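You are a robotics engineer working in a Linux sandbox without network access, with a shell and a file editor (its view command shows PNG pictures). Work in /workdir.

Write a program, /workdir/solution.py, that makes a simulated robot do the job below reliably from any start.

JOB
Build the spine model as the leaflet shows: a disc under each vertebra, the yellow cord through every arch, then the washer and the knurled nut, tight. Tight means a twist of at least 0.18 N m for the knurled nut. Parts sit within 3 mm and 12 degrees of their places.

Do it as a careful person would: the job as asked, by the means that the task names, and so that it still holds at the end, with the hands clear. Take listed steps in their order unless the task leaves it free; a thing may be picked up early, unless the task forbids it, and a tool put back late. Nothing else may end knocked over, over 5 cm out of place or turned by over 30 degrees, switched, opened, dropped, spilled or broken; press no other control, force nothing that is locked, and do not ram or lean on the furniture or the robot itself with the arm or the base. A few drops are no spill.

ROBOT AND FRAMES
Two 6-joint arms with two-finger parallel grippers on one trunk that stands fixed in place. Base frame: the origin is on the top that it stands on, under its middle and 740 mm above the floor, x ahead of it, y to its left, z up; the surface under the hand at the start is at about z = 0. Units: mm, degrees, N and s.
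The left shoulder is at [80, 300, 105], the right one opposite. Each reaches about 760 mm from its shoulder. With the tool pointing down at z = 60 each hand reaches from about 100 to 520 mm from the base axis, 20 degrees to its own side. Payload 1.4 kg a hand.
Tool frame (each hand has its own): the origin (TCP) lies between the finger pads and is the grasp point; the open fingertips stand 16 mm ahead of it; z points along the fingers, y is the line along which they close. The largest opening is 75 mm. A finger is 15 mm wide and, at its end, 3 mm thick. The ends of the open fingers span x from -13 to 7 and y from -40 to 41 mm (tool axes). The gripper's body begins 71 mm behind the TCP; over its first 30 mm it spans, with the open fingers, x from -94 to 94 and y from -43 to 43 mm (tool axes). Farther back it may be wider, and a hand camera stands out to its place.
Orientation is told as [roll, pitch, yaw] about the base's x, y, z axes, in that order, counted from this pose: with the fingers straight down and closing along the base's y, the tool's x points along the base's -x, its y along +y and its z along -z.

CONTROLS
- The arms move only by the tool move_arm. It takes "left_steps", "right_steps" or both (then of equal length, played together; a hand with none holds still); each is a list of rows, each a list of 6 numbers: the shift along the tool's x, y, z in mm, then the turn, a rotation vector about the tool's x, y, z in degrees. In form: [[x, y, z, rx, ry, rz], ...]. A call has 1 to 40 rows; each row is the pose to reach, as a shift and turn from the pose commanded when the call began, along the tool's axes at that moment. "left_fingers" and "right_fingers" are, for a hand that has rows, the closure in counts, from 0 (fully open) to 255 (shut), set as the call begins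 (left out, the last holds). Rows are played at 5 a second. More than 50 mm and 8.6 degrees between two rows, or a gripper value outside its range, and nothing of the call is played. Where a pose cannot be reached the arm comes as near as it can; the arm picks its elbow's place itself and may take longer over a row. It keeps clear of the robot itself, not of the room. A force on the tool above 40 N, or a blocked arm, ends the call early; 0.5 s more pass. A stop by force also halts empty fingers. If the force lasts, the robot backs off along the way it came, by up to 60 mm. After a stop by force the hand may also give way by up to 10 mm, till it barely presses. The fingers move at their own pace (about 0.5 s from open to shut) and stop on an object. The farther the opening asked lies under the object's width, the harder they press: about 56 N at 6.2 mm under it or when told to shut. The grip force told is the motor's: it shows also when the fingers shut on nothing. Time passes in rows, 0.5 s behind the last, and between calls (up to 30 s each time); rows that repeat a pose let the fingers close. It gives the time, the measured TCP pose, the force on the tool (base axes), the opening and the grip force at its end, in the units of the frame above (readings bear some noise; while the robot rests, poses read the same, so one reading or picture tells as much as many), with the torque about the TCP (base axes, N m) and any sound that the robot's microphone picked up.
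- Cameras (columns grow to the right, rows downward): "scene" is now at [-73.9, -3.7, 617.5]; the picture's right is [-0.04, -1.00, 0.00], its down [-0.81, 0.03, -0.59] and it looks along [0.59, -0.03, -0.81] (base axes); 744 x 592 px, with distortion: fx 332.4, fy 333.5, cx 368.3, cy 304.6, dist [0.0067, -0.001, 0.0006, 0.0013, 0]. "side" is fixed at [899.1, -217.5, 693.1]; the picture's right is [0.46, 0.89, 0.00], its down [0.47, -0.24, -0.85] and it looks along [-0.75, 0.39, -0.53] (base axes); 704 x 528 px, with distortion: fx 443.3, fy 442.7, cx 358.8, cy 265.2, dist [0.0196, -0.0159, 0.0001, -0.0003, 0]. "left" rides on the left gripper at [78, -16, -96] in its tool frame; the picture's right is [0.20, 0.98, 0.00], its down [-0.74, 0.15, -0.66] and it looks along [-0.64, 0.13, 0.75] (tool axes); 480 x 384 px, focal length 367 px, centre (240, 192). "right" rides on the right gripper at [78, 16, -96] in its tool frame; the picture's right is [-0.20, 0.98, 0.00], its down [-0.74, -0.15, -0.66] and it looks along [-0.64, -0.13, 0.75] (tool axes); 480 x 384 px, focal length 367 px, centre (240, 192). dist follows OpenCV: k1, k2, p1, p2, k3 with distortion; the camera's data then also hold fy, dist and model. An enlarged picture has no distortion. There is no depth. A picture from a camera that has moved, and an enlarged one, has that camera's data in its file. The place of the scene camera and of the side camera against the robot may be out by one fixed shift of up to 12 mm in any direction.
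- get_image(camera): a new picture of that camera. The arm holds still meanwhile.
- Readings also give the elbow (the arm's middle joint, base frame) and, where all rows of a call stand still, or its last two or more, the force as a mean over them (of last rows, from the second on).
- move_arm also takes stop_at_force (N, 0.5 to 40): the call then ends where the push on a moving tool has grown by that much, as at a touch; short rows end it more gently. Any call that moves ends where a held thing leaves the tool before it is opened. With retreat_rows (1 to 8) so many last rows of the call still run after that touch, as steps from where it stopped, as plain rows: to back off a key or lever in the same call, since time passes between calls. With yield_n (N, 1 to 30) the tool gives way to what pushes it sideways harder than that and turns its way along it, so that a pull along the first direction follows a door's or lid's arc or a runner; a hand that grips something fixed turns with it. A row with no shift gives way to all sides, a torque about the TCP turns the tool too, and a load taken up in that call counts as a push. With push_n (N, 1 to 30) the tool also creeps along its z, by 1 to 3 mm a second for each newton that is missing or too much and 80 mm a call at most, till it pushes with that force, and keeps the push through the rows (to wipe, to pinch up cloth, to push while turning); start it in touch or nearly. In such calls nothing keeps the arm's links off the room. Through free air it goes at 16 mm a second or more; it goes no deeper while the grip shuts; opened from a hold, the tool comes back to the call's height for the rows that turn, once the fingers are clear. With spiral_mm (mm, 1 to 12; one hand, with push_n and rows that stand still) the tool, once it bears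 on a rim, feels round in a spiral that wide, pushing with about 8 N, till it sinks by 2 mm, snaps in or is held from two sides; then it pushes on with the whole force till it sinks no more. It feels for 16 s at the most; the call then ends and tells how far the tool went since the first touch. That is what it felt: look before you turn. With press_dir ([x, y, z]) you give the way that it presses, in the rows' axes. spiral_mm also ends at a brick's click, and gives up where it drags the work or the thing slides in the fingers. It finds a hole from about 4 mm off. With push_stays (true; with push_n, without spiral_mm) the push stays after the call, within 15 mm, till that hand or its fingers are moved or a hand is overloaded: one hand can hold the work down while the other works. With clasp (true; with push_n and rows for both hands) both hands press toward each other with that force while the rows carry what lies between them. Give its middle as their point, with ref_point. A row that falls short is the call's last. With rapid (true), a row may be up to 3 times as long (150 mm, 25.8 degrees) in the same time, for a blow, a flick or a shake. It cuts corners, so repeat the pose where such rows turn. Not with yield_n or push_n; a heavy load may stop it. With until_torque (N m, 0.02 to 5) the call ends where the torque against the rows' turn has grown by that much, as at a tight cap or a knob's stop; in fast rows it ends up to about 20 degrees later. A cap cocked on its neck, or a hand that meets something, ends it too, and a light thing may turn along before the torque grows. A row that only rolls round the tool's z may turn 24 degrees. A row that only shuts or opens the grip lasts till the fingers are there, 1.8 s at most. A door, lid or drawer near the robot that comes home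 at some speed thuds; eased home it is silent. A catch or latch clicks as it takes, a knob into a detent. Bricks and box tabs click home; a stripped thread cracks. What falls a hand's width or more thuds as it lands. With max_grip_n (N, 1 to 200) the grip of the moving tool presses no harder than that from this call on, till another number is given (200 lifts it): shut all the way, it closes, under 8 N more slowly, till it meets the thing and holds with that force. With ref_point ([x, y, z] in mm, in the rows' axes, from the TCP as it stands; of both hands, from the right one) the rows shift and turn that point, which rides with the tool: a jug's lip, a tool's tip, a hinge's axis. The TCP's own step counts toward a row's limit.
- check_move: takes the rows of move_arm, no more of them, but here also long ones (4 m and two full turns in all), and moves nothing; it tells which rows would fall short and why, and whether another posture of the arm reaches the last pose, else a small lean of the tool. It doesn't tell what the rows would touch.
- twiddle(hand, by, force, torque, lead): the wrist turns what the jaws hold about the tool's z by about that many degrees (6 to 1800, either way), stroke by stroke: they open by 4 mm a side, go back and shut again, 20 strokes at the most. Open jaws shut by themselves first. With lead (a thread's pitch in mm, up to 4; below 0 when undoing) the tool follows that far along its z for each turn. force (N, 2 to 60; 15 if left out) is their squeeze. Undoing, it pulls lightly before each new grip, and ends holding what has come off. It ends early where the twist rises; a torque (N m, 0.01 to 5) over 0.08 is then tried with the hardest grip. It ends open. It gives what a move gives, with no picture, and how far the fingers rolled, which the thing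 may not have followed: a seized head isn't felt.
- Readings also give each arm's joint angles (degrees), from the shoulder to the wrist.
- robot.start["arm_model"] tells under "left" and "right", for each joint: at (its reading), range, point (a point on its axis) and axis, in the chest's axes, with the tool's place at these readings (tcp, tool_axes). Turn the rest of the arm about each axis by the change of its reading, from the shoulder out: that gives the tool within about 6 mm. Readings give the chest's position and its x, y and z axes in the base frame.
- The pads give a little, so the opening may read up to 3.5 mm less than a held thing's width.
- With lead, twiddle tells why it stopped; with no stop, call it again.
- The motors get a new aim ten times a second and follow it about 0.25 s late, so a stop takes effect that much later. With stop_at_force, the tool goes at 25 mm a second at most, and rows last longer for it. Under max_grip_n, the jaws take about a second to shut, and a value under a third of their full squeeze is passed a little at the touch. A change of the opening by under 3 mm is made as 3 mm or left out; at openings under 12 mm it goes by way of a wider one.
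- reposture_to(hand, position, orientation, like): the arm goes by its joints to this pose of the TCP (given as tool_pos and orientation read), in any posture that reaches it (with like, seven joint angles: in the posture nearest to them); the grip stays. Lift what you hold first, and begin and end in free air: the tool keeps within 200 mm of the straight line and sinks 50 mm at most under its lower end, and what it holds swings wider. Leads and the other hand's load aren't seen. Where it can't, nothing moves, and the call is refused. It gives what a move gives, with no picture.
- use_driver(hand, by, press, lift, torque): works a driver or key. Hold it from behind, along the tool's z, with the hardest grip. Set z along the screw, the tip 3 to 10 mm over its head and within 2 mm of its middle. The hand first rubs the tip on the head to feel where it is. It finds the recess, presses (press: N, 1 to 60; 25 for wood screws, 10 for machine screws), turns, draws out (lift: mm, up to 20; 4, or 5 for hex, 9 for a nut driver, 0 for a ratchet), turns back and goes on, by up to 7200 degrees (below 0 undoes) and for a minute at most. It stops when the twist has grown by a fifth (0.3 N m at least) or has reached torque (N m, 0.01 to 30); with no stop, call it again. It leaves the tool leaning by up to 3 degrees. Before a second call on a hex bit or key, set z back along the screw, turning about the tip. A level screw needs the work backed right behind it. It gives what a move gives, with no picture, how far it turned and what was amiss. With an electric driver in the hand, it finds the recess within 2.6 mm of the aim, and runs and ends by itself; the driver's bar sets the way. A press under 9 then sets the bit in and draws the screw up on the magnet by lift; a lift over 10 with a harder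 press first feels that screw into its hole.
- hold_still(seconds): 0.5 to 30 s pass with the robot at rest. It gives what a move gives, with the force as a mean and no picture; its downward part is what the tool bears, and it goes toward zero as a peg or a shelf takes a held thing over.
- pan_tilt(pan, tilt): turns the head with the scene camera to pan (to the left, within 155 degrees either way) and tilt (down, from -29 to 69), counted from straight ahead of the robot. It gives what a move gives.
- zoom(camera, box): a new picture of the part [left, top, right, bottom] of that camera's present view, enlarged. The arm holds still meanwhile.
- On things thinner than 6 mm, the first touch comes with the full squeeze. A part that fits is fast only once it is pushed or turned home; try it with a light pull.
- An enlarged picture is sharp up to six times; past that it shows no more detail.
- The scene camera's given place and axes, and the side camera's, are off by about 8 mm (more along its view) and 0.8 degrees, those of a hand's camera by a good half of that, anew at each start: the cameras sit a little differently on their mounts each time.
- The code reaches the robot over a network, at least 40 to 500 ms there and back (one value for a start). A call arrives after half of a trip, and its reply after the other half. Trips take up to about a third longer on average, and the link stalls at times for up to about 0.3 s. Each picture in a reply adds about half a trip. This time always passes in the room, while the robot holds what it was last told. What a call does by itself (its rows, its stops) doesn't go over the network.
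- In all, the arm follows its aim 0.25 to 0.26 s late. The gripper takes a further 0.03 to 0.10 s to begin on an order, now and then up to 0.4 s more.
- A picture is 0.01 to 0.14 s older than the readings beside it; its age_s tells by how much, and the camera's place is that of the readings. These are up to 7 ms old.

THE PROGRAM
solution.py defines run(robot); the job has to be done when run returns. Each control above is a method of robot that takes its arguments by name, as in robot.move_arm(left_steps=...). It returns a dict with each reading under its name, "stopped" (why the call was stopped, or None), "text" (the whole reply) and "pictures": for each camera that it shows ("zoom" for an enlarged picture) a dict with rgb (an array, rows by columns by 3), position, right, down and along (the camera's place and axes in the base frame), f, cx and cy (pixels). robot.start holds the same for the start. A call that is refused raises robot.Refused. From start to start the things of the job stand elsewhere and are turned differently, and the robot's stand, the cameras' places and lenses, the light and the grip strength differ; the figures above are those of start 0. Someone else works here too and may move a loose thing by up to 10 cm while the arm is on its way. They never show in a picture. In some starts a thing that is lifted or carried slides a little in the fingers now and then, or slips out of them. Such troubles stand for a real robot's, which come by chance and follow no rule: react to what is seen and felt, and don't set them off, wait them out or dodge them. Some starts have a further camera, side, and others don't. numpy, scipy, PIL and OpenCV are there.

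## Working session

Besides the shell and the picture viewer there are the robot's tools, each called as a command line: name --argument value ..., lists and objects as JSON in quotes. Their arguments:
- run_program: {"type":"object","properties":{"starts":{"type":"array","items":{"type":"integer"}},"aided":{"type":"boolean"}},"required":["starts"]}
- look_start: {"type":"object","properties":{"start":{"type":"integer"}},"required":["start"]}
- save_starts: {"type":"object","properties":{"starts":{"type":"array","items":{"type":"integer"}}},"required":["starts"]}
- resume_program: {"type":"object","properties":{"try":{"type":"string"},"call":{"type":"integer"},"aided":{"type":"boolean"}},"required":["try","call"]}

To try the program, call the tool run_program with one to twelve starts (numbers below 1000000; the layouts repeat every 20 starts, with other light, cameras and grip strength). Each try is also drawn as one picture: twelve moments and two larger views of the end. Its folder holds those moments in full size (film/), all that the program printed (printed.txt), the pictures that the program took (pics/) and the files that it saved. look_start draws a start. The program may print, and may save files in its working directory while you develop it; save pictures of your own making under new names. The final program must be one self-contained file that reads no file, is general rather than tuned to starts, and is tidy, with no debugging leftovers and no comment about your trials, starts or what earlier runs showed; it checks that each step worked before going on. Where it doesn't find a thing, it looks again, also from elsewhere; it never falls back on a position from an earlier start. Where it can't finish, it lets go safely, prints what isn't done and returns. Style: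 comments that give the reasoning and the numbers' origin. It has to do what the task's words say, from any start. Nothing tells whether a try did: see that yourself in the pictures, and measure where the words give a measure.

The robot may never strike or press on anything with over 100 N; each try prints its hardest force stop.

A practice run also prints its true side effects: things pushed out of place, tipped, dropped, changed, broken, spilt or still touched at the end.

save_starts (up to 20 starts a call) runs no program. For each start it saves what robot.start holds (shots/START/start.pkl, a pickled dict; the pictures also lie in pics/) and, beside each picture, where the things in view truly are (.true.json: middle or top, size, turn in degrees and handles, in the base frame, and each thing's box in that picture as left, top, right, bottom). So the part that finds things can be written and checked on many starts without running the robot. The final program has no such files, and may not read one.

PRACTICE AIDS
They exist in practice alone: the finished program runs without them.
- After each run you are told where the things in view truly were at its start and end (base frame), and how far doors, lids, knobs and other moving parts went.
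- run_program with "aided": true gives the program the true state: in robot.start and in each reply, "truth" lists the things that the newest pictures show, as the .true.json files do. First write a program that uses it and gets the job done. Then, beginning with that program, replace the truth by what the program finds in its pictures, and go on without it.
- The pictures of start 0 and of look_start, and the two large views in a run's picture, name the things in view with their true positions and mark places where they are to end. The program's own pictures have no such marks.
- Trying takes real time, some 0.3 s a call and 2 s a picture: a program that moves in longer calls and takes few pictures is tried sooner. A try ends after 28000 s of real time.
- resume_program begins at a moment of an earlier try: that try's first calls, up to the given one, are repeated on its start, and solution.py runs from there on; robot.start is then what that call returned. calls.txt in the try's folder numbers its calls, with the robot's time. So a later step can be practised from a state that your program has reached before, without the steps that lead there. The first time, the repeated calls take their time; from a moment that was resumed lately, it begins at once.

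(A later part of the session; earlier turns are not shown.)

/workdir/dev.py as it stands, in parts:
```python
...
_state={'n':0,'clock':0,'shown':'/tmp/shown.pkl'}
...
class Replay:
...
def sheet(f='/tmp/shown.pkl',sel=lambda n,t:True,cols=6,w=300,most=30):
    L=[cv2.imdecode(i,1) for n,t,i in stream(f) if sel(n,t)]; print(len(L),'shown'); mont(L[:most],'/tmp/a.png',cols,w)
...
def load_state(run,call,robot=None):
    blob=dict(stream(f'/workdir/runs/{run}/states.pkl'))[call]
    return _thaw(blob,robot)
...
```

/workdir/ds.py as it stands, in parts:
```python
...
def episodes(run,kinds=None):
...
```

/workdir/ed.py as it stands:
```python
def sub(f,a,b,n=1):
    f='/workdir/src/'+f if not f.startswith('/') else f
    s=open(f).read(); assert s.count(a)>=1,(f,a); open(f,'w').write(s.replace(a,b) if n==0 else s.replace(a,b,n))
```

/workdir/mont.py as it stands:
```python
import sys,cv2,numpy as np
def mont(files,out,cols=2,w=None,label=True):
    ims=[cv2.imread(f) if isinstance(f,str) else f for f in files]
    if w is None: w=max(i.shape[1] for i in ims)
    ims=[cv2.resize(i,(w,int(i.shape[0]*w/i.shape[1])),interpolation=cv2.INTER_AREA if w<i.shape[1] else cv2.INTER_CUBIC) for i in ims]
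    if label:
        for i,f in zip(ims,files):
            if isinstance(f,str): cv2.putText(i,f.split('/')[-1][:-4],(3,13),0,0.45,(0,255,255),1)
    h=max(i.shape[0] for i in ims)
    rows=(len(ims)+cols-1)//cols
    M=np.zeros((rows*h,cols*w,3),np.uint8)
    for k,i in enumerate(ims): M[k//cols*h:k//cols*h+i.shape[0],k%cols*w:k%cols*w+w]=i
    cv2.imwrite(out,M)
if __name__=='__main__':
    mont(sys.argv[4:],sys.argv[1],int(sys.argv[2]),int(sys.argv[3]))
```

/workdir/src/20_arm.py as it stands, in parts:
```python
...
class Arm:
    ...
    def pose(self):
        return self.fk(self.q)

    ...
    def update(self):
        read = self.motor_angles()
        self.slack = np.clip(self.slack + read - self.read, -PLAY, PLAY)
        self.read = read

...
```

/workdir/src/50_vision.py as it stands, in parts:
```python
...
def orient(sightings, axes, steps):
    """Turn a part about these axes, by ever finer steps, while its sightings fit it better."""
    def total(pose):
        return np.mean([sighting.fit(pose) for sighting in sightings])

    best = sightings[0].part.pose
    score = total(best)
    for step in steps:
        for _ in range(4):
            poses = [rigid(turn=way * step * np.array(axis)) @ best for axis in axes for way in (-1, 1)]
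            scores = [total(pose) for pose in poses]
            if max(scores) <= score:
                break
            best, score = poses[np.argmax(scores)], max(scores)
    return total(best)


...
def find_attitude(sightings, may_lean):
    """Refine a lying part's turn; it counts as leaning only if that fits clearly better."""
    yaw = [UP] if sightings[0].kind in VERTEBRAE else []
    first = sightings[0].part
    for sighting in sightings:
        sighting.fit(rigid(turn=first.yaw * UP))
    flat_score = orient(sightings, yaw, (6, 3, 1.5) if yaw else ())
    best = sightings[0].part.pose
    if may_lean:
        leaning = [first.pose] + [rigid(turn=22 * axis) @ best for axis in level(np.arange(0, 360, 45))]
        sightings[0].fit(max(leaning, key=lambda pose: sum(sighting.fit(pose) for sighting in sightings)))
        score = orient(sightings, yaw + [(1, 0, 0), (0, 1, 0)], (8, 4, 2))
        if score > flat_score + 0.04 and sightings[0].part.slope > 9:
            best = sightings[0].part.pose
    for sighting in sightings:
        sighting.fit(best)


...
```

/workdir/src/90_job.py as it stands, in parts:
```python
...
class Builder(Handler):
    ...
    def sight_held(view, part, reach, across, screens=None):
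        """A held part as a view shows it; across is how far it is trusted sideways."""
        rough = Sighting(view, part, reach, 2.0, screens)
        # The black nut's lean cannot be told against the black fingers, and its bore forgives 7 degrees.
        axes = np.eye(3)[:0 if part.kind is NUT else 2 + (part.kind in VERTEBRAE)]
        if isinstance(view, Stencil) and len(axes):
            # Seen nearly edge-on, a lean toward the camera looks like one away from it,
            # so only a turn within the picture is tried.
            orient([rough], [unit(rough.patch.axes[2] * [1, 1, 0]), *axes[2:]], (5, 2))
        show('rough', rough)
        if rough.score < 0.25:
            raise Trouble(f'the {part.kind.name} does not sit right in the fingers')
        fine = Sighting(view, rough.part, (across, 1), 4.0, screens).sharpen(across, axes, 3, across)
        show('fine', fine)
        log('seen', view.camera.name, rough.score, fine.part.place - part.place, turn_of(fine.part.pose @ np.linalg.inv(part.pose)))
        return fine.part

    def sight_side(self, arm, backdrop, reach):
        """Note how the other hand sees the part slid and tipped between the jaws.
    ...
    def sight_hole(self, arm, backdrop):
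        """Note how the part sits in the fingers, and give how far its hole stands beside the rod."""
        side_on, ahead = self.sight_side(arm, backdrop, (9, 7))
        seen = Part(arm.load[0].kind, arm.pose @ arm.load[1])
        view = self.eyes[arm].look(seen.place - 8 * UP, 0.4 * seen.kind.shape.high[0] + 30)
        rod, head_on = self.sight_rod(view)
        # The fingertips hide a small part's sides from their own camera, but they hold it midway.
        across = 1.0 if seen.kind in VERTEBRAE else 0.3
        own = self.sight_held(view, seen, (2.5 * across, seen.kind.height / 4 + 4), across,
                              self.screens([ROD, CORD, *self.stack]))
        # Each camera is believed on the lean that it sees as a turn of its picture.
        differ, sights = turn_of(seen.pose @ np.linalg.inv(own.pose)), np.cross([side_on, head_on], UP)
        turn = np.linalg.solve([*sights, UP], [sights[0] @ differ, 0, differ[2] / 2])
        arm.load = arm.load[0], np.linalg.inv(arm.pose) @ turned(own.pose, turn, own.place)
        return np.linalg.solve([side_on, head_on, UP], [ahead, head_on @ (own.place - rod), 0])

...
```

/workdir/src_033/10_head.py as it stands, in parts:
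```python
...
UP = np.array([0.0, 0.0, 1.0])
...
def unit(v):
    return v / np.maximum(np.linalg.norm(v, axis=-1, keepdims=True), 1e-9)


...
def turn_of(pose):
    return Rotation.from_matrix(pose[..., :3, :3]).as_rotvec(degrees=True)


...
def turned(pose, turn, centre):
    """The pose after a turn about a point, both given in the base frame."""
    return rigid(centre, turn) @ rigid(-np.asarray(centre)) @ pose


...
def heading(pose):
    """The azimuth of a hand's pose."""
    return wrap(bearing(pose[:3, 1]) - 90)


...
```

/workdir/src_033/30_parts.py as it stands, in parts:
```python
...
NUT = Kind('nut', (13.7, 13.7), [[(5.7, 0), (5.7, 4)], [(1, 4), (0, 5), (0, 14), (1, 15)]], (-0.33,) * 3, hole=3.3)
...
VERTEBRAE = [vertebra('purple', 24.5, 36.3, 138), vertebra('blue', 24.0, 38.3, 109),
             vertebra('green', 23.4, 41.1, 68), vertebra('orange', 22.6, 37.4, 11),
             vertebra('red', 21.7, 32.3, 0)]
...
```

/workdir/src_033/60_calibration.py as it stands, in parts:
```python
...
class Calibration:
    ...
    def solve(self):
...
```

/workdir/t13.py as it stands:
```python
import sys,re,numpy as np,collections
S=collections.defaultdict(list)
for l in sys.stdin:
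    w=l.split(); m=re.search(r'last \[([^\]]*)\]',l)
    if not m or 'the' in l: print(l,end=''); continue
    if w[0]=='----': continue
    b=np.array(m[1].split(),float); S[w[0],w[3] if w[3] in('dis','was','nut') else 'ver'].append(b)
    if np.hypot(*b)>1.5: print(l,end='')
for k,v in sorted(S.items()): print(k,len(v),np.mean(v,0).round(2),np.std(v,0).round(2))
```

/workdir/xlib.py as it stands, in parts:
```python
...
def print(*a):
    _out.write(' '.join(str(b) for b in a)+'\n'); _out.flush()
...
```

```bash
cd /workdir && cat dev.py | head -70; cat > t14.py <<'E'
from ds import *
import sys,dev
run,want=sys.argv[1],int(sys.argv[2])
dev._state['shown']='/tmp/shown0.pkl'; os.system('rm -f /tmp/shown0.pkl')
for call,job,arm,S in episodes(run):
    if not call<=want<call+25: continue
    kind=arm.load[0].kind
    def look(*a,**kw): return next(S)[1]
    for e in job.eyes.values(): e.look=look
    try:
        back=look(); cur=[look()]; job.look_across=lambda a:cur[0]
        job.sight_side(arm,back,(16,.75*kind.height+5))
        while True:
            cur[0]=look(); b=job.sight_hole(arm,back); print('beside',b, 'held y',arm.load[1][1,3])
    except StopIteration: pass
    break
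sheet('/tmp/shown0.pkl',None,6,260,24)
E
python3 t14.py 033_start1 555
```

```text
"""offline helpers: import the modules in src as one namespace"""
import glob,pickle,json,numpy as np
np.set_printoptions(precision=2,suppress=True,linewidth=200)
for _f in sorted(glob.glob('/workdir/src/*.py')): exec(compile(open(_f).read(),_f,'exec'),globals())
class Fake:
    class Refused(Exception): pass
    def __init__(s,n): s.start=pickle.load(open(f'/workdir/shots/{n}/start.pkl','rb'))
def truth(n):
    T={}
    for f in sorted(glob.glob(f'/workdir/shots/{n}/pics/*.true.json')):
        for t in json.load(open(f))['things']:
            if 'centre' in t: T[(t['name'],tuple(t['centre']))]=t
    return list(T.values())
import pickle as _pickle, os
from mont import mont
_state={'n':0,'clock':0,'shown':'/tmp/shown.pkl'}
exec(open('/workdir/show.py').read())
quiet={'trim','found','cal'}
def log(*a): a[0] in quiet or print('[%d]'%_state['n'],*['%.2f'%b if isinstance(b,(float,np.floating)) else b for b in a])
def stream(f):
    out=[]
    with open(f,'rb') as h:
        while True:
            try: out.append(pickle.load(h))
            except Exception: return out
def decode(r):
    r=dict(r); r['pictures']={k:{**p,'rgb':cv2.imdecode(p['rgb'],1)} for k,p in r['pictures'].items()}; return r
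class End(BaseException): pass
class Replay:
    class Refused(Exception): pass
    def __init__(s,run):
        s.calls=stream(f'/workdir/runs/{run}/replay.pkl'); s.start=decode(s.calls[0][2]); s.i=0; _state['n']=0
    def __getattr__(s,name):
        def f(**kw):
            s.i+=1
            if s.i>=len(s.calls) or s.calls[s.i][0]!=name: raise End(s.i,name)
            if 'refused' in s.calls[s.i][2]: raise s.Refused(s.calls[s.i][2]['refused'])
            _state['n']+=1; return decode(s.calls[s.i][2])
        return f
def fresh():
    if os.path.exists('/tmp/shown.pkl'): os.remove('/tmp/shown.pkl')
def sheet(f='/tmp/shown.pkl',sel=lambda n,t:True,cols=6,w=300,most=30):
    L=[cv2.imdecode(i,1) for n,t,i in stream(f) if sel(n,t)]; print(len(L),'shown'); mont(L[:most],'/tmp/a.png',cols,w)
def true_parts(n):
    out=[]
    for t in truth(n%20):
        k=next((k for k in ORDER if k.name in t['name']),None)
        if k is None: continue
        c=np.array(t['centre'],float)
        if k in VERTEBRAE: c-=26.5*level(t['yaw']+90)
        out.append((k,c,wrap(t['yaw']+90),t['tilt']))
    return out
def miss(n,part):
    m=(part.place+part.top)/2
    k,c,yaw,tilt=min((t for t in true_parts(n) if t[0] is part.kind),key=lambda t:np.linalg.norm(t[1]-m))
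    return m-c,(wrap(part.yaw-yaw) if k in VERTEBRAE else 0),tilt

def load_state(run,call,robot=None):
    blob=dict(stream(f'/workdir/runs/{run}/states.pkl'))[call]
    return _thaw(blob,robot)
def checkpoint(job): pass
def at_call(run,call,src=None):
    """job as it was at a checkpoint, wired to the recorded replies that follow"""
    r=Replay(run); first=r.calls[0][1].get('first',0); r.i=call-first; _state['n']=call
    return load_state(src or run,call,r)
def pics(run,calls,cols=3,w=480):
    C=stream(f'/workdir/runs/{run}/replay.pkl'); first=C[0][1].get('first',0); ims=[]
    for n in calls:
        if not 0<n-first<len(C) or 'refused' in C[n-first][2]: continue
        for p in decode(C[n-first][2])['pictures'].values():
[546] seen right 0.42 [-1.52 -5.52 -1.38] [-1.34  4.72  2.52]
[548] seen right 0.40 [-1.7  -4.09 -2.21] [-0.14  0.87  1.69]
[549] seen left 0.56 [ 0.76 -0.12 -1.21] [ 1.68 -2.05 -4.26]
beside [ 0.29 -2.53  0.  ] held y 0.027634831437751473
[551] seen right 0.43 [-1.95 -1.13 -1.73] [-1.47  0.97  1.47]
[552] seen left 0.54 [ 0.82 -0.11 -0.2 ] [ 1.28 -2.42 -3.82]
beside [-0.68  3.37  0.  ] held y 0.07001033550469771
[554] seen right 0.41 [-1.95 -2.9  -0.43] [-1.2   0.32  4.16]
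[555] seen left 0.55 [ 1.3  -1.14  0.38] [ 0.99 -2.77 -3.66]
beside [-0.85 -1.93  0.  ] held y -0.8335119164806315Traceback (most recent call last):
  File "/workdir/t14.py", line 17, in <module>
    sheet('/tmp/shown0.pkl',None,6,260,24)
    ~~~~~^^^^^^^^^^^^^^^^^^^^^^^^^^^^^^^^^
  File "/workdir/dev.py", line 43, in sheet
    L=[cv2.imdecode(i,1) for n,t,i in stream(f) if sel(n,t)]; print(len(L),'shown'); mont(L[:most],'/tmp/a.png',cols,w)
                                                   ~~~^^^^^
TypeError: 'NoneType' object is not callable
```

```bash
cd /workdir && sed -i "s/sheet('\/tmp\/shown0.pkl',None,6,260,24)/sheet('\/tmp\/shown0.pkl',lambda n,t:n>=want-1,3,450,6)/" t14.py && python3 t14.py 033_start1 555 >/dev/null; grep -E '^\[(54[3-9]|55[0-9]) ' runs/033_start1/out.txt | grep -v trim
```

```text
[543 876s] checkpoint
[546 878s] seen right 0.63 [-0.71 -4.56 -1.12] [-0.79  4.84  2.46] rod 0.82 -0.37
[548 881s] seen right 0.59 [-1.12 -2.1  -2.26] [-0.67  0.73  0.06] rod 0.84 -0.29
[549 881s] seen left 0.58 [ 0.37  0.35 -1.24] [ 1.7  -1.6  -2.82] rod 0.83 -1.40
[549 881s] beside [ 0.73 -2.16  0.  ] [-1.36 -5.52 -0.89] 6.96
[551 884s] seen right 0.58 [-1.23 -1.11 -0.89] [-0.17  0.01 -0.81] rod 0.84 -0.11
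[552 884s] seen left 0.73 [-0.25  0.22 -0.04] [ 0.42 -1.52  0.05] rod 0.88 0.28
[552 884s] beside [-0.19  3.46  0.  ] [-0.24 -0.18  0.51] 7.98
[554 887s] seen right 0.61 [-0.26  0.08 -0.02] [ 0.89 -0.12 -0.38] rod 0.84 -0.09
[555 887s] seen left 0.77 [0.52 0.53 0.21] [-0.85 -1.3   0.85] rod 0.82 -0.05
[555 887s] beside [-0.36 -0.38  0.  ] [0.42 0.16 0.35] 10.72
[555 887s] checkpoint
[556 891s] lower 224.00 [ 0.04 -0.84 -2.38] [-0.8, -0.1, -1.1]
[557 893s] lower 191.00 [-0.21  0.03 29.41] [-2.9, 0.5, 9.6]
[558 896s] TROUBLE the orange vertebra catches on its way down
[558 896s] checkpoint
```

View /tmp/a.png

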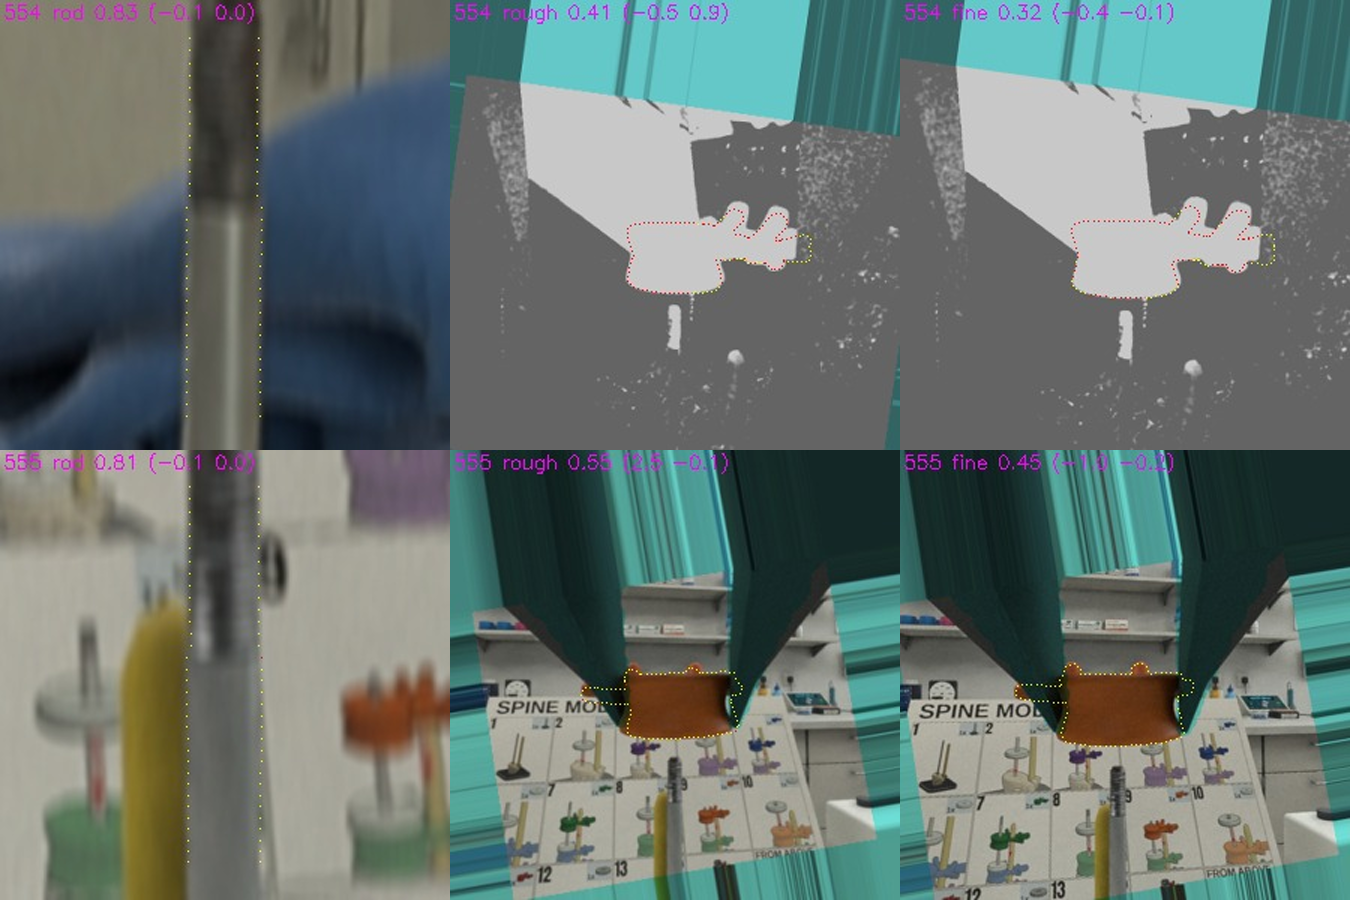

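```bash
cd /workdir && cat ed.py; python3 - <<'E'
from ed import sub
sub('src/90_job.py','''        # The black nut's lean cannot be told against the black fingers, and its bore forgives 7 degrees.
        axes = np.eye(3)[:0 if part.kind is NUT else 2 + (part.kind in VERTEBRAE)]
        if isinstance(view, Stencil) and len(axes):
            # Seen nearly edge-on, a lean toward the camera looks like one away from it,
            # so only a turn within the picture is tried.
            orient([rough], [unit(rough.patch.axes[2] * [1, 1, 0]), *axes[2:]], (5, 2))
''','''        # Seen nearly edge-on, a lean toward the camera looks like one away from it, so only a turn within the
        # picture is sought. The black nut's cannot be told against the black fingers; its bore forgives 7 degrees.
        lean = [unit(rough.patch.axes[2] * [1, 1, 0])] * (part.kind is not NUT)
        if isinstance(view, Stencil):
            axes = lean
            orient([rough], axes, (5, 2))
        else:
            yaw = [UP] * (part.kind in VERTEBRAE)
            axes = lean + yaw
            orient([rough], yaw, (4, 2))
''')
sub('src/50_vision.py','''    for step in steps:
        for _ in range(4):
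            poses''','''    for step in steps:
        for _ in range(4 * bool(axes)):
            poses''')
sub('src/50_vision.py','orient(sightings, yaw, (6, 3, 1.5) if yaw else ())','orient(sightings, yaw, (6, 3, 1.5))')
sub('src/90_job.py','''        # Each camera is believed on the lean that it sees as a turn of its picture.
        differ, sights = turn_of(seen.pose @ np.linalg.inv(own.pose)), np.cross([side_on, head_on], UP)
        turn = np.linalg.solve([*sights, UP], [sights[0] @ differ, 0, differ[2] / 2])
        arm.load = arm.load[0], np.linalg.inv(arm.pose) @ turned(own.pose, turn, own.place)
''','''        arm.load = arm.load[0], np.linalg.inv(arm.pose) @ own.pose
''')
E
time (python3 t12.py 0 >/tmp/a0.txt & python3 t12.py 1 >/tmp/a1.txt; wait); cat /tmp/a[01].txt | python3 t13.py
```

```text
def sub(f,a,b,n=1):
    f='/workdir/src/'+f if not f.startswith('/') else f
    s=open(f).read(); assert s.count(a)>=1,(f,a); open(f,'w').write(s.replace(a,b) if n==0 else s.replace(a,b,n))
LEDG 1 543 ora l last [-0.4 -2.1] spread [0.2 2.6 0.1 0.4 0.4] seq [2.5 3.4 2.1] 
LEDG 1 561 ora l last [-1.5 -0.2] spread [0.5 3.6 0.9 1.  1.3] seq [2.8 2.1 0.3 0.7 0.4 1.5 1.5] 
LEDG 27 532 ora l last [-1.4 -1.4] spread [1.9 7.3 0.7 1.2 0.4] seq [4.  1.  1.8 2.2 1.9] 
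ok   27 669 red r last [-0.7  1.5] spread [ 2.8 12.1  0.7  0.4  0.2] seq [2.2 1.6] 
LEDG 22 341 ora l last [-0.8 -1.3] spread [2.4 2.1 0.1 1.  0.2] seq [2.3 2.2 1.5] 
ok   22 467 was l last [ 6.7 -0.3] spread [ 3.3 35.6  0.4  0.4  1.1] seq [0.5 8.1 6.3 1.6 6.7] 
ok   25 389 ora l last [-0.3 -1.8] spread [0.7 2.2 0.2 0.3 0.5] seq [1.9 0.7 0.5 1.8] 
LEDG 29 564 ora l last [-1.4  1.8] spread [1.1 6.9 1.  1.6 0.6] seq [3.9 2.3 1.6 0.9 2.2] 
ok   29 832 dis l last [-0.2 -1.7] spread [ 1.1 10.2  2.7  0.9  1.1] seq [0.9 1.3 1.4 1.7] 
---- 36 303 gre the rod is not where it was
('LEDG', 'dis') 10 [-0.06  0.07] [0.46 0.37]
('LEDG', 'ver') 11 [-0.72 -0.25] [0.54 1.04]
('TIP', 'dis') 7 [-0.24  0.07] [0.28 0.47]
('TIP', 'ver') 4 [-0.62  0.35] [0.47 0.29]
('ok', 'dis') 49 [ 0.09 -0.07] [0.43 0.43]
('ok', 'nut') 5 [-0.56  0.08] [0.34 0.35]
('ok', 'ver') 50 [-0.27 -0.03] [0.41 0.65]
('ok', 'was') 6 [ 0.92 -0.03] [2.6 0.4]Traceback (most recent call last):
  File "<stdin>", line 2, in <module>
  File "/workdir/ed.py", line 3, in sub
    s=open(f).read(); assert s.count(a)>=1,(f,a); open(f,'w').write(s.replace(a,b) if n==0 else s.replace(a,b,n))
      ~~~~^^^
FileNotFoundError: [Errno 2] No such file or directory: '/workdir/src/src/90_job.py'

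real	2m49.690s
user	5m6.336s
sys	0m5.107s
```

```bash
cd /workdir && python3 - <<'E'
from ed import sub
sub('90_job.py','''        # The black nut's lean cannot be told against the black fingers, and its bore forgives 7 degrees.
        axes = np.eye(3)[:0 if part.kind is NUT else 2 + (part.kind in VERTEBRAE)]
        if isinstance(view, Stencil) and len(axes):
            # Seen nearly edge-on, a lean toward the camera looks like one away from it,
            # so only a turn within the picture is tried.
            orient([rough], [unit(rough.patch.axes[2] * [1, 1, 0]), *axes[2:]], (5, 2))
''','''        # Seen nearly edge-on, a lean toward the camera looks like one away from it, so only a turn within the
        # picture is sought. The black nut's cannot be told against the black fingers; its bore forgives 7 degrees.
        lean = [unit(rough.patch.axes[2] * [1, 1, 0])] * (part.kind is not NUT)
        if isinstance(view, Stencil):
            axes = lean
            orient([rough], axes, (5, 2))
        else:
            yaw = [UP] * (part.kind in VERTEBRAE)
            axes = lean + yaw
            orient([rough], yaw, (4, 2))
''')
sub('50_vision.py','''    for step in steps:
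        for _ in range(4):
            poses''','''    for step in steps:
        for _ in range(4 * bool(axes)):
            poses''')
sub('50_vision.py','orient(sightings, yaw, (6, 3, 1.5) if yaw else ())','orient(sightings, yaw, (6, 3, 1.5))')
sub('90_job.py','''        # Each camera is believed on the lean that it sees as a turn of its picture.
        differ, sights = turn_of(seen.pose @ np.linalg.inv(own.pose)), np.cross([side_on, head_on], UP)
        turn = np.linalg.solve([*sights, UP], [sights[0] @ differ, 0, differ[2] / 2])
        arm.load = arm.load[0], np.linalg.inv(arm.pose) @ turned(own.pose, turn, own.place)
''','''        arm.load = arm.load[0], np.linalg.inv(arm.pose) @ own.pose
''')
E
nproc; time (python3 t12.py 0 >/tmp/a0.txt & python3 t12.py 1 >/tmp/a1.txt; wait); cat /tmp/a[01].txt | python3 t13.py
```

```text
2
ok   24 307 dis l last [-0.3  1.6] spread [ 0.8 18.2  2.5  1.5  0.7] seq [1.  2.1 1.3 3.1 1.6] 
ok   24 438 red l last [-0.3 -1.5] spread [2.1 9.6 1.5 2.1 1. ] seq [2.8 1.1 0.8 2.9 1.  1.5] 
TIP  27 556 ora l last [-1.3  1.7] spread [ 3.1 11.3  0.3  0.9  0.4] seq [1.1 1.5 2.9 2.4 0.5 2.1] 
ok   30 399 red r last [-1.7 -0.2] spread [0.7 2.5 0.3 0.3 0.1] seq [2.4 2.6 1.7] 
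LEDG 22 341 ora l last [-1.8  0.1] spread [1.5 1.7 0.4 0.4 0.1] seq [1.5 3.2 1.8] 
ok   22 467 was l last [ 6.6 -0.3] spread [ 3.3 35.6  0.4  0.6  1.1] seq [0.6 8.  6.2 1.5 6.7] 
ok   25 460 red r last [-1.9 -0.1] spread [ 4.9 12.1  0.4  4.3  1. ] seq [3.4 3.3 1.5 0.9 1.9] 
LEDG 29 564 ora l last [-0.   1.6] spread [2.1 4.6 0.6 3.5 0.8] seq [0.6 3.1 0.5 0.9 1.6] 
ok   29 588 ora l last [-1.2  1.1] spread [0.4 0.3 0.3 0.2 0.1] seq [0.3 1.6] 
LEDG 29 625 ora l last [-0.7  1.7] spread [3.8 5.8 0.9 3.6 0.4] seq [0.9 2.5 1.7 1.6 1.4 1.8] 
ok   33 79 dis r last [ 1.5 -0.3] spread [0.7 4.2 1.5 3.4 0.4] seq [2.6 1.1 0.7 1.3 1.5] 
ok   33 308 gre r last [-0.5 -1.5] spread [ 4.9 22.6  1.   3.1  1.3] seq [3.8 2.9 2.2 1.6] 
---- 36 303 gre the rod is not where it was
('LEDG', 'dis') 10 [-0.02 -0.07] [0.45 0.32]
('LEDG', 'ver') 11 [-0.69  0.44] [0.53 0.72]
('TIP', 'dis') 7 [-0.17  0.1 ] [0.28 0.31]
('TIP', 'ver') 4 [-0.32  0.68] [0.63 0.66]
('ok', 'dis') 49 [ 0.12 -0.  ] [0.45 0.47]
('ok', 'nut') 5 [-0.56  0.08] [0.34 0.35]
('ok', 'ver') 50 [-0.27 -0.11] [0.64 0.51]
('ok', 'was') 6 [0.93 0.18] [2.55 0.47]
real	2m45.473s
user	4m54.009s
sys	0m5.251s
```

```bash
cd /workdir && for s in 24 27 29 33 36; do echo == $s; grep -E 'swing|steady|tighten|TROUBLE.*nut|GAVE' runs/033_start$s/out.txt | cut -c1-230 | head -12; grep -c stroke runs/033_start$s/out.txt; done; grep -E 'stroke|nut|seated' runs/033_start24/out.txt | tail -40 | cut -c1-150
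```

```text
== 24
[530 818s] steady left [298.97  69.38  37.91] [ 0.   -0.74 -0.67] [-2.38  1.47  1.56] 0.88 [0.5, -0.5, 14.0]
[534 823s] swing right [118.24] [-9.76]
[652 1165s] tighten 0.02 [0.   0.04 0.14 0.18 0.2  0.27 0.33] 25.20 50.80
19
== 27
[785 1046s] TROUBLE the nut does not come over the rod
[812 1083s] steady right [278.65 -46.32  37.91] [ 0.49  0.56 -0.67] [ 0.89 -0.5   1.66] 1.00 [0.0, 0.4, 12.5]
[816 1087s] swing left [13.96] [-114.04]
[983 1440s] tighten 0.01 [ 0.    0.04  0.02  0.02  0.03 -0.02 -0.04 -0.04 -0.04 -0.05 -0.06 -0.06 -0.04 -0.01 -0.04 -0.02 -0.02  0.02 -0.   -0.03] 27.10 51.10
[1086 1564s] tighten 0.02 [ 0.   -0.02 -0.03 -0.02 -0.03 -0.03 -0.04 -0.04 -0.06 -0.07 -0.08 -0.08 -0.07 -0.07 -0.04 -0.03 -0.04 -0.03 -0.03  0.01] 25.10 51.00
[1189 1688s] tighten 0.03 [ 0.   -0.    0.02 -0.   -0.01 -0.03 -0.04 -0.05 -0.04 -0.06 -0.09 -0.08 -0.07 -0.09 -0.06 -0.07 -0.11 -0.03 -0.02 -0.04] 27.00 50.30
[1242 1754s] tighten 0.02 [0.   0.05 0.1  0.09 0.12 0.14 0.17 0.19 0.24 0.33] 25.10 51.30
18
== 29
[1051 1473s] steady right [288.84 -45.86  37.9 ] [ 0.5   0.55 -0.67] [-0.87 -0.81  3.08] 1.05 [1.2, -0.1, 12.5]
[1055 1478s] swing left [14.79] [-113.21]
[1186 1692s] tighten 0.01 [ 0.    0.01  0.03  0.03  0.01 -0.   -0.02 -0.02  0.   -0.03 -0.02 -0.01 -0.01  0.02 -0.    0.02  0.03  0.03  0.    0.02] 26.60 53.70
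[1289 1817s] tighten 0.01 [ 0.    0.01  0.01  0.   -0.    0.01 -0.01 -0.04 -0.05 -0.01 -0.06 -0.03 -0.05 -0.02 -0.04 -0.01 -0.03  0.01 -0.02 -0.03] 25.20 53.90
[1392 1942s] tighten 0.02 [ 0.    0.02  0.   -0.01 -0.01 -0.02 -0.03 -0.05 -0.05 -0.07 -0.05 -0.04 -0.05 -0.04 -0.02 -0.   -0.02  0.01  0.    0.01] 26.60 53.70
[1495 2067s] tighten 0.02 [ 0.   -0.03  0.01 -0.04 -0.02 -0.03 -0.02 -0.03 -0.02 -0.06 -0.02 -0.04 -0.04 -0.   -0.02 -0.03 -0.02 -0.02 -0.01  0.  ] 25.20 53.10
[1598 2192s] tighten 0.02 [ 0.    0.02  0.02  0.02 -0.01 -0.   -0.03 -0.02 -0.02 -0.02 -0.03 -0.03 -0.02 -0.02 -0.01  0.    0.    0.    0.02  0.  ] 26.60 53.70
[1701 2317s] tighten 0.03 [ 0.   -0.05 -0.02 -0.01 -0.03 -0.04 -0.03 -0.05 -0.04 -0.03 -0.07 -0.06 -0.07 -0.03 -0.03 -0.03 -0.03 -0.02 -0.04 -0.01] 25.20 54.00
[1804 2442s] tighten 0.03 [ 0.   -0.01 -0.02 -0.01 -0.02 -0.05 -0.05 -0.06 -0.05 -0.06 -0.04 -0.05 -0.05 -0.06 -0.04 -0.04 -0.04 -0.04 -0.01 -0.01] 26.60 54.10
[1907 2566s] tighten 0.03 [ 0.   -0.02 -0.03 -0.04 -0.04 -0.04 -0.04 -0.03 -0.06 -0.06 -0.07 -0.05 -0.04 -0.05 -0.03  0.   -0.01 -0.02 -0.03 -0.02] 24.80 53.80
[2010 2692s] tighten 0.02 [ 0.    0.02 -0.02 -0.03 -0.03 -0.04 -0.05 -0.05 -0.06 -0.06 -0.04 -0.07 -0.04 -0.02 -0.04 -0.   -0.01  0.01  0.    0.03] 26.60 54.40
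[2113 2816s] tighten 0.04 [ 0.   -0.04 -0.06 -0.06 -0.05 -0.04 -0.08 -0.07 -0.08 -0.06 -0.08 -0.07 -0.05 -0.07 -0.05 -0.06 -0.04 -0.03 -0.04 -0.05] 24.80 54.30
29
== 33
[664 897s] steady right [304.48 -35.82  37.91] [ 0.34  0.66 -0.67] [ 1.05 -1.02  1.57] 1.18 [0.0, 0.5, 13.0]
[668 901s] swing left [17.81] [-110.19]
[799 1104s] tighten 0.01 [ 0.    0.02  0.01  0.02 -0.01 -0.03 -0.02 -0.02 -0.03 -0.03 -0.06 -0.04 -0.07 -0.06 -0.05 -0.01 -0.05 -0.01 -0.01  0.01] 26.50 52.90
[902 1221s] tighten 0.03 [ 0.   -0.04 -0.04 -0.04 -0.02 -0.04 -0.04 -0.05 -0.04 -0.07 -0.08 -0.07 -0.08 -0.06 -0.06 -0.03 -0.04 -0.03 -0.03 -0.02] 25.90 53.20
[1005 1338s] tighten 0.03 [ 0.    0.03 -0.   -0.03 -0.02 -0.04 -0.02 -0.05 -0.04 -0.06 -0.04 -0.04 -0.07 -0.05 -0.05 -0.05 -0.04 -0.05 -0.03 -0.01] 26.50 53.10
[1108 1455s] tighten 0.04 [ 0.   -0.01 -0.02  0.   -0.01 -0.   -0.02 -0.05 -0.03 -0.06 -0.08 -0.07 -0.08 -0.06 -0.06 -0.06 -0.05 -0.03 -0.02 -0.02] 26.50 51.70
[1211 1572s] tighten 0.03 [ 0.    0.01 -0.01 -0.01  0.   -0.01 -0.01 -0.02 -0.04 -0.04 -0.06 -0.08 -0.06 -0.07 -0.06 -0.08 -0.05 -0.03 -0.01 -0.01] 25.40 52.50
[1314 1689s] tighten 0.02 [ 0.   -0.01  0.04  0.03  0.03 -0.01 -0.   -0.02  0.01 -0.05 -0.05 -0.05 -0.05 -0.07 -0.07 -0.04 -0.04 -0.02 -0.02 -0.01] 27.00 53.10
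[1417 1806s] tighten 0.02 [ 0.    0.01 -0.03 -0.02 -0.    0.01 -0.04 -0.04 -0.05 -0.05 -0.05 -0.04 -0.05 -0.09 -0.05 -0.06 -0.07 -0.03 -0.02  0.01] 24.80 53.10
[1520 1923s] tighten 0.02 [ 0.    0.05  0.02  0.01  0.04  0.02 -0.05 -0.02 -0.04 -0.   -0.06 -0.07 -0.05 -0.04 -0.06 -0.04 -0.04 -0.04 -0.   -0.02] 27.00 53.00
[1623 2040s] tighten 0.05 [ 0.   -0.04 -0.03 -0.02 -0.05 -0.04 -0.04 -0.07 -0.04 -0.08 -0.05 -0.08 -0.07 -0.09 -0.07 -0.09 -0.09 -0.06 -0.04 -0.06] 24.80 53.10
[1726 2157s] tighten 0.04 [ 0.    0.02 -0.   -0.02 -0.02 -0.02 -0.04 -0.05 -0.07 -0.07 -0.07 -0.05 -0.08 -0.04 -0.04 -0.05 -0.02 -0.04 -0.    0.01] 27.00 53.40
27
== 36
[605 1046s] steady right [321.28 -76.37  37.91] [ 0.42  0.62 -0.67] [ 0.11 -1.4   0.56] 1.52 [-0.5, -0.9, 12.3]
[609 1051s] swing left [15.95] [-112.05]
[760 1380s] tighten 0.02 [ 0.   -0.01 -0.01 -0.   -0.02  0.   -0.01 -0.05 -0.06 -0.05 -0.05 -0.04 -0.06 -0.04 -0.01 -0.04 -0.02  0.01 -0.01 -0.01] 25.00 47.80
[863 1531s] tighten 0.04 [ 0.    0.01 -0.05  0.02 -0.01 -0.   -0.01 -0.04 -0.04 -0.04 -0.08 -0.07 -0.06 -0.06 -0.05 -0.05 -0.01 -0.02 -0.04 -0.  ] 26.60 56.30
[966 1681s] tighten 0.04 [ 0.   -0.04 -0.03 -0.02 -0.01 -0.03 -0.05 -0.04 -0.07 -0.06 -0.08 -0.08 -0.07 -0.07 -0.08 -0.05 -0.05 -0.07 -0.04 -0.02] 25.00 56.30
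[1069 1832s] tighten 0.04 [ 0.   -0.    0.01 -0.01 -0.02 -0.02 -0.03 -0.03 -0.06 -0.06 -0.06 -0.04 -0.05 -0.05 -0.03 -0.05 -0.02 -0.04 -0.02 -0.03] 26.60 56.40
[1172 1982s] tighten 0.04 [ 0.   -0.05 -0.06 -0.03 -0.01 -0.03 -0.02 -0.04 -0.03 -0.04 -0.07 -0.07 -0.08 -0.07 -0.07 -0.07 -0.06 -0.04 -0.05 -0.03] 25.00 55.80
[1275 2133s] tighten 0.02 [ 0.   -0.03 -0.03  0.02  0.    0.   -0.02 -0.04 -0.03 -0.03 -0.02 -0.03 -0.05 -0.05 -0.05 -0.04 -0.04 -0.04 -0.04 -0.02] 26.80 55.90
[1378 2283s] tighten 0.01 [ 0.    0.05  0.03  0.02  0.03  0.    0.02  0.02 -0.   -0.03 -0.03 -0.02 -0.01 -0.03 -0.04 -0.01 -0.03 -0.02 -0.03  0.01] 25.00 55.80
[1481 2434s] tighten 0.03 [ 0.    0.04  0.04  0.    0.01  0.01 -0.   -0.   -0.02 -0.03 -0.07 -0.04 -0.03  0.01  0.02  0.04  0.14  0.22  0.13  0.04] 26.60 56.40
[1499 2464s] tighten 0.02 [0.   0.29 0.27] 25.60 55.60
19
[14 14s] found nut 0.70 [501.73 -52.27  10.  ] 0.00 0.00
[97 167s] seated disc 0.47 [-3.07  1.13  2.08] [ 0.    0.   -3.15]
[137 239s] seated purple vertebra 0.36 [-1.23  1.16  1.93] [ 0.    0.   -1.84]
[139 241s] seated purple vertebra 0.39 [-2.25  0.79  2.47] [ 0.    0.   -1.71]
[141 243s] seated purple vertebra 0.41 [-1.93  2.2   2.25] [ 0.    0.   -2.03]
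[168 294s] seated disc 0.62 [0.76 1.31 1.15] [0.   0.   1.11]
[231 386s] seated blue vertebra 0.58 [0.24 2.17 1.64] [ 0.    0.   -0.26]
[270 437s] seated disc 0.53 [-0.7  -0.32  1.16] [0.   0.   0.55]
[296 474s] seated green vertebra 0.42 [-0.98  0.84  2.45] [0.   0.   2.25]
[332 525s] seated disc 0.54 [1.12 2.17 1.02] [0.   0.   0.77]
[378 603s] seated orange vertebra 0.51 [-0.46  1.16  1.23] [ 0.    0.   -2.07]
[411 640s] seated disc 0.67 [0.05 0.21 0.42] [0.   0.   0.14]
[465 728s] seated red vertebra 0.47 [-0.75  1.    0.45] [ 0.    0.   -1.85]
[490 764s] seated washer 0.46 [ 0.    0.31 -1.19] [ 0.    0.   -0.24]
[490 764s] fetch nut right 1.27 [508.43 -44.04   8.46] az 30.00 above 21.26
[493 770s] look nut 0.74 [508.95 -39.07   4.32] [ 0.52  4.97 -4.14] -3.45 0.00
[520 800s] seated nut 0.61 [ 0.77 -0.27  0.26] [0.   0.   1.18]
[539 829s] nut 0.79 [0.07 1.88 2.1 ] washer 0.16 1.59
[541 832s] nut 0.65 [-0.47 -1.28 -0.77] washer 0.04 3.06
[543 838s] nut 0.70 [-2.22  0.4  -1.26] washer 0.33 6.92
[546 848s] stroke 2182.33 127.93 25.60 True 0
[550 863s] stroke 2054.40 128.14 25.60 True 0
[554 878s] stroke 1926.26 128.29 25.70 True 0
[558 893s] stroke 1797.98 128.24 25.60 True 0
[562 908s] stroke 1669.74 128.09 25.60 True 0
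[566 925s] stroke 1541.65 128.34 25.70 True 0
[570 941s] stroke 1413.31 128.00 25.60 True 0
[574 958s] stroke 1285.31 128.03 25.70 True 0
[578 973s] stroke 1157.28 128.03 25.70 True 0
[582 988s] stroke 1029.25 128.03 25.70 True 0
[586 1004s] stroke 901.22 128.07 25.70 True 0
[590 1020s] stroke 773.16 127.93 25.60 True 0
[594 1035s] stroke 645.23 128.34 25.60 True 0
[598 1051s] stroke 516.89 128.37 25.60 True 0
[602 1066s] stroke 388.51 128.24 25.70 True 0
[606 1085s] stroke 260.27 128.05 25.70 True 0
[610 1102s] stroke 132.22 127.66 27.40 True 0
[614 1118s] stroke 4.56 128.02 27.40 True 0
[652 1165s] stroke -123.46 43.68 25.20 False 0.30
[655 1168s] nut 0.53 [4.21 0.82 3.2 ] washer 0.15 7.23
```

```bash
cd /workdir && cat > t15.py <<'E'
from dev import *
from dev import _thaw
import sys
for run,call,lo,hi in (('033_start36',609,1380,1505),('033_start24',534,614,655),('033_start27',816,1190,1245)):
    R=Replay(run); job=load_state(run,call,R); C=[c for c in R.calls if 'refused' not in c[2]]
    name=next(k for k in C[lo+8][1] if k.endswith('_steps'))[:-6] if C[lo+8][0]=='move_arm' else next(k for c in C[lo:hi] for k in c[1] if k.endswith('_steps'))[:-6]
    arm=next(a for a in job.arms if a.name==name); print(run,name)
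    rows=[]
    for n in range(lo,hi):
        c,kw,r=C[n]
        if c not in('move_arm','hold_still'): continue
        job.link.reply={**job.link.reply,**r}; arm.update()
        F=np.array(r[name+'_force']); T=np.array(r[name+'_torque'])
        rr=-arm.pose[:3,:3]@[7,0,6]/1000
        if c=='move_arm':
            if rows: print('%6.1f w %.1f'%(h,w),'F',np.mean([x[0] for x in rows],0),'T',np.mean([x[1] for x in rows],0),'Tz',np.array([x[1][2] for x in rows]),'rod',np.array([x[2] for x in rows]))
            rows=[]; h=heading(arm.pose); w=arm.width
        rows.append((F,T,(T+np.cross(rr,F))[2]))
E
python3 t15.py
```

```text
033_start36 left
  16.1 w 46.1 F [ 0.3  3.7 -1.8] T [-0.04  0.01 -0.01] Tz [-0.01] rod [-0.02]
   8.0 w 46.1 F [-0.58 -2.9   1.34] T [ 0.02 -0.    0.02] Tz [ 0.02  0.05  0.02  0.04 -0.01] rod [ 0.03  0.06  0.03  0.05 -0.  ]
   8.0 w 26.8 F [-3.8  0.2  0.6] T [-0.17 -0.09  0.05] Tz [0.05] rod [0.05]
   2.2 w 26.8 F [-2.48 -0.44  0.18] T [-0.01  0.02  0.06] Tz [0.03 0.04 0.06 0.1  0.07] rod [0.04 0.04 0.06 0.1  0.07]
  -3.9 w 26.8 F [-1.78 -0.4   0.64] T [-0.04 -0.04  0.05] Tz [-0.02  0.08  0.05  0.08  0.06] rod [-0.02  0.08  0.05  0.08  0.06]
  -9.6 w 26.8 F [-1.26 -0.64  1.2 ] T [-0.08  0.02  0.03] Tz [ 0.04  0.03  0.01  0.08 -0.01] rod [ 0.04  0.03  0.01  0.09 -0.01]
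 -15.6 w 26.8 F [-1.34 -0.38  0.96] T [-0.1   0.    0.04] Tz [0.07 0.04 0.02 0.03 0.04] rod [0.08 0.04 0.02 0.03 0.04]
 -21.5 w 26.8 F [-1.64  0.94  1.06] T [-0.14  0.    0.04] Tz [0.08 0.01 0.04 0.03 0.05] rod [0.08 0.01 0.04 0.03 0.05]
 -27.1 w 26.8 F [-1.64  0.52  1.4 ] T [-0.1   0.02  0.03] Tz [0.04 0.05 0.01 0.03 0.01] rod [0.04 0.05 0.01 0.03 0.01]
 -33.3 w 26.8 F [ 0.52 -0.28  1.72] T [-0.02  0.07  0.02] Tz [ 0.02  0.07 -0.01 -0.01  0.04] rod [ 0.02  0.07 -0.01 -0.01  0.04]
 -39.5 w 26.8 F [ 0.06 -0.08  1.28] T [-0.05  0.03  0.01] Tz [ 0.04  0.03 -0.02  0.02 -0.01] rod [ 0.04  0.03 -0.02  0.02 -0.01]
 -45.3 w 26.8 F [ 1.24 -0.52  0.92] T [0.01 0.02 0.01] Tz [ 0.07 -0.01  0.03 -0.02 -0.03] rod [ 0.07 -0.01  0.03 -0.02 -0.03]
 -51.3 w 26.8 F [0.74 0.   0.3 ] T [ 0.    0.08 -0.03] Tz [-0.01 -0.04 -0.06 -0.01 -0.05] rod [-0.01 -0.04 -0.07 -0.01 -0.05]
 -57.2 w 26.8 F [ 0.16  0.06 -0.14] T [0.01 0.1  0.01] Tz [ 0.1  -0.02 -0.11  0.03  0.03] rod [ 0.1  -0.02 -0.11  0.03  0.03]
 -63.3 w 26.8 F [ 0.46 -0.5   0.22] T [ 0.    0.11 -0.  ] Tz [-0.01  0.04  0.01 -0.01 -0.04] rod [-0.01  0.04  0.01 -0.01 -0.04]
 -68.8 w 26.8 F [ 0.28 -0.34  0.52] T [0.01 0.1  0.04] Tz [ 0.07  0.08  0.03  0.06 -0.04] rod [ 0.07  0.08  0.03  0.06 -0.04]
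 -74.9 w 26.8 F [-1.44  0.52  0.1 ] T [0.01 0.07 0.06] Tz [ 0.1   0.04  0.12  0.06 -0.04] rod [ 0.1   0.04  0.13  0.07 -0.04]
 -80.6 w 26.8 F [-0.56 -0.08 -0.38] T [0.03 0.25 0.07] Tz [0.09 0.   0.02 0.1  0.13] rod [0.09 0.   0.02 0.1  0.14]
 -86.7 w 26.8 F [-2.14 -0.18 -0.08] T [-0.05  0.11  0.21] Tz [0.43 0.23 0.15 0.14 0.12] rod [0.45 0.24 0.15 0.15 0.12]
 -92.4 w 26.8 F [-2.9   0.4   0.04] T [-0.07 -0.02  0.27] Tz [0.39 0.32 0.26 0.21 0.19] rod [0.41 0.33 0.26 0.22 0.2 ]
 -98.2 w 26.8 F [-1.48 -1.08 -0.34] T [0.11 0.38 0.17] Tz [0.24 0.17 0.16 0.17 0.13] rod [0.25 0.17 0.16 0.17 0.13]
-104.8 w 26.6 F [-1.   -0.76  0.1 ] T [0.16 0.4  0.09] Tz [0.17 0.12 0.07 0.   0.09] rod [0.17 0.12 0.07 0.   0.09]
-105.3 w 46.6 F [-0.5 -0.1  0.2] T [0.03 0.   0.04] Tz [0.04] rod [0.04]
  15.6 w 46.6 F [ 1.5  2.7 -2.2] T [ 0.   -0.04 -0.01] Tz [-0.01] rod [-0.02]
   8.2 w 46.6 F [-0.1  -2.6   1.32] T [ 0.03 -0.    0.02] Tz [0.03 0.03 0.01 0.03 0.02] rod [0.04 0.04 0.02 0.04 0.02]
   8.2 w 25.6 F [-2.4  0.1  1.1] T [-0.21  0.11  0.13] Tz [0.13] rod [0.13]
   3.3 w 25.6 F [-2.84 -1.84  1.26] T [-0.13 -0.06  0.28] Tz [0.17 0.29 0.3  0.26 0.4 ] rod [0.18 0.3  0.3  0.26 0.41]
  -2.1 w 25.6 F [-2.2  -2.42  0.78] T [-0.09 -0.06  0.37] Tz [0.68 0.29 0.28 0.27 0.32] rod [0.7  0.3  0.28 0.28 0.33]
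  -3.2 w 46.6 F [-0.1 -1.  -0.2] T [-0.04  0.    0.05] Tz [0.05] rod [0.05]
 -47.8 w 46.6 F [-0.4 -2.4  1.2] T [0.03 0.05 0.09] Tz [0.09] rod [0.1]
 -47.8 w 46.6 F [ 1.2 -1.2  0.4] T [0.02 0.02 0.03] Tz [0.03] rod [0.03]
033_start24 right
  -9.8 w 27.4 F [ 3.5 -0.9  0.7] T [-0.07  0.06  0.  ] Tz [0.] rod [0.]
 -10.1 w 46.4 F [ 1.  -2.2 -1.1] T [ 0.02 -0.01  0.  ] Tz [0.] rod [0.01]
 118.4 w 46.4 F [-3.1 -0.1 -1.7] T [ 0.01 -0.04  0.03] Tz [0.03] rod [0.02]
 110.3 w 46.4 F [2.3  0.28 1.  ] T [0.01 0.03 0.02] Tz [-0.02 -0.01  0.02  0.09  0.  ] rod [-0.01 -0.    0.03  0.1   0.01]
 109.9 w 25.4 F [ 1.9 -0.9  2.4] T [-0.03  0.16 -0.09] Tz [-0.09] rod [-0.09]
 104.4 w 25.1 F [ 2.62 -0.02  1.48] T [-0.05  0.12  0.06] Tz [0.05 0.09 0.08 0.07 0.02] rod [0.06 0.1  0.08 0.08 0.03]
  98.5 w 25.1 F [ 3.12 -1.2   1.54] T [-0.02  0.19  0.19] Tz [0.28 0.13 0.15 0.18 0.2 ] rod [0.29 0.14 0.16 0.18 0.21]
  92.6 w 25.1 F [ 3.3  -1.32  1.26] T [-0.    0.13  0.21] Tz [0.22 0.18 0.22 0.22 0.19] rod [0.23 0.19 0.23 0.23 0.2 ]
  86.5 w 25.1 F [ 2.98 -0.92  1.44] T [0.02 0.11 0.25] Tz [0.35 0.38 0.24 0.1  0.2 ] rod [0.37 0.39 0.25 0.1  0.21]
  80.6 w 25.2 F [4.04 1.54 0.52] T [0.08 0.26 0.31] Tz [0.36 0.3  0.38 0.32 0.2 ] rod [0.37 0.31 0.39 0.34 0.21]
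  74.6 w 25.2 F [ 2.98 -1.16  0.74] T [0.11 0.18 0.35] Tz [0.3  0.45 0.19 0.37 0.42] rod [0.31 0.47 0.19 0.38 0.43]
  74.3 w 46.2 F [ 2.2 -0.2  0.8] T [ 0.01 -0.02  0.01] Tz [0.01] rod [0.02]
033_start27 left
-107.6 w 46.0 F [-2.7 -1.2 -1.3] T [0.   0.   0.01] Tz [0.01] rod [0.02]
  14.2 w 46.0 F [ 2.   5.2 -2.9] T [-0.02  0.07 -0.03] Tz [-0.03] rod [-0.05]
   5.6 w 46.0 F [-1.04 -1.88  0.36] T [ 0.01 -0.02  0.02] Tz [0.05 0.   0.03 0.03 0.01] rod [0.05 0.01 0.04 0.04 0.02]
   5.7 w 25.2 F [-2.6 -0.6  1. ] T [ 0.   -0.04  0.  ] Tz [0.] rod [0.]
  -0.2 w 25.2 F [-3.72 -1.38  1.32] T [-0.16 -0.1   0.1 ] Tz [0.26 0.06 0.13 0.04 0.03] rod [0.26 0.06 0.14 0.05 0.03]
  -6.0 w 25.1 F [-3.68 -0.86  0.9 ] T [-0.24 -0.05  0.11] Tz [0.07 0.11 0.07 0.15 0.13] rod [0.08 0.11 0.08 0.15 0.13]
 -12.4 w 25.1 F [-3.42 -0.66  1.12] T [-0.2  -0.    0.11] Tz [0.09 0.09 0.12 0.14 0.09] rod [0.09 0.09 0.13 0.14 0.1 ]
 -18.1 w 25.1 F [-2.64 -0.9   0.6 ] T [-0.28 -0.1   0.14] Tz [0.15 0.03 0.16 0.22 0.12] rod [0.16 0.04 0.17 0.23 0.12]
 -23.8 w 25.1 F [-2.42 -0.7   0.6 ] T [-0.22 -0.03  0.17] Tz [0.23 0.17 0.19 0.09 0.17] rod [0.24 0.17 0.2  0.09 0.18]
 -29.4 w 25.1 F [-1.6  -1.74  0.98] T [-0.24  0.04  0.25] Tz [0.48 0.28 0.24 0.22 0.02] rod [0.49 0.29 0.25 0.23 0.02]
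 -35.3 w 25.1 F [-1.74 -1.42  0.56] T [-0.24  0.03  0.24] Tz [0.37 0.22 0.34 0.12 0.14] rod [0.38 0.23 0.35 0.12 0.15]
 -41.4 w 25.1 F [-1.82 -0.86  0.8 ] T [-0.16  0.06  0.28] Tz [0.36 0.33 0.14 0.28 0.29] rod [0.37 0.34 0.14 0.29 0.3 ]
 -47.0 w 25.1 F [-1.04 -2.24  0.36] T [-0.23  0.14  0.38] Tz [0.48 0.5  0.41 0.39 0.11] rod [0.49 0.51 0.42 0.4  0.11]
 -48.1 w 46.0 F [ 1.3 -0.7  0.8] T [0.   0.03 0.03] Tz [0.03] rod [0.03]
```

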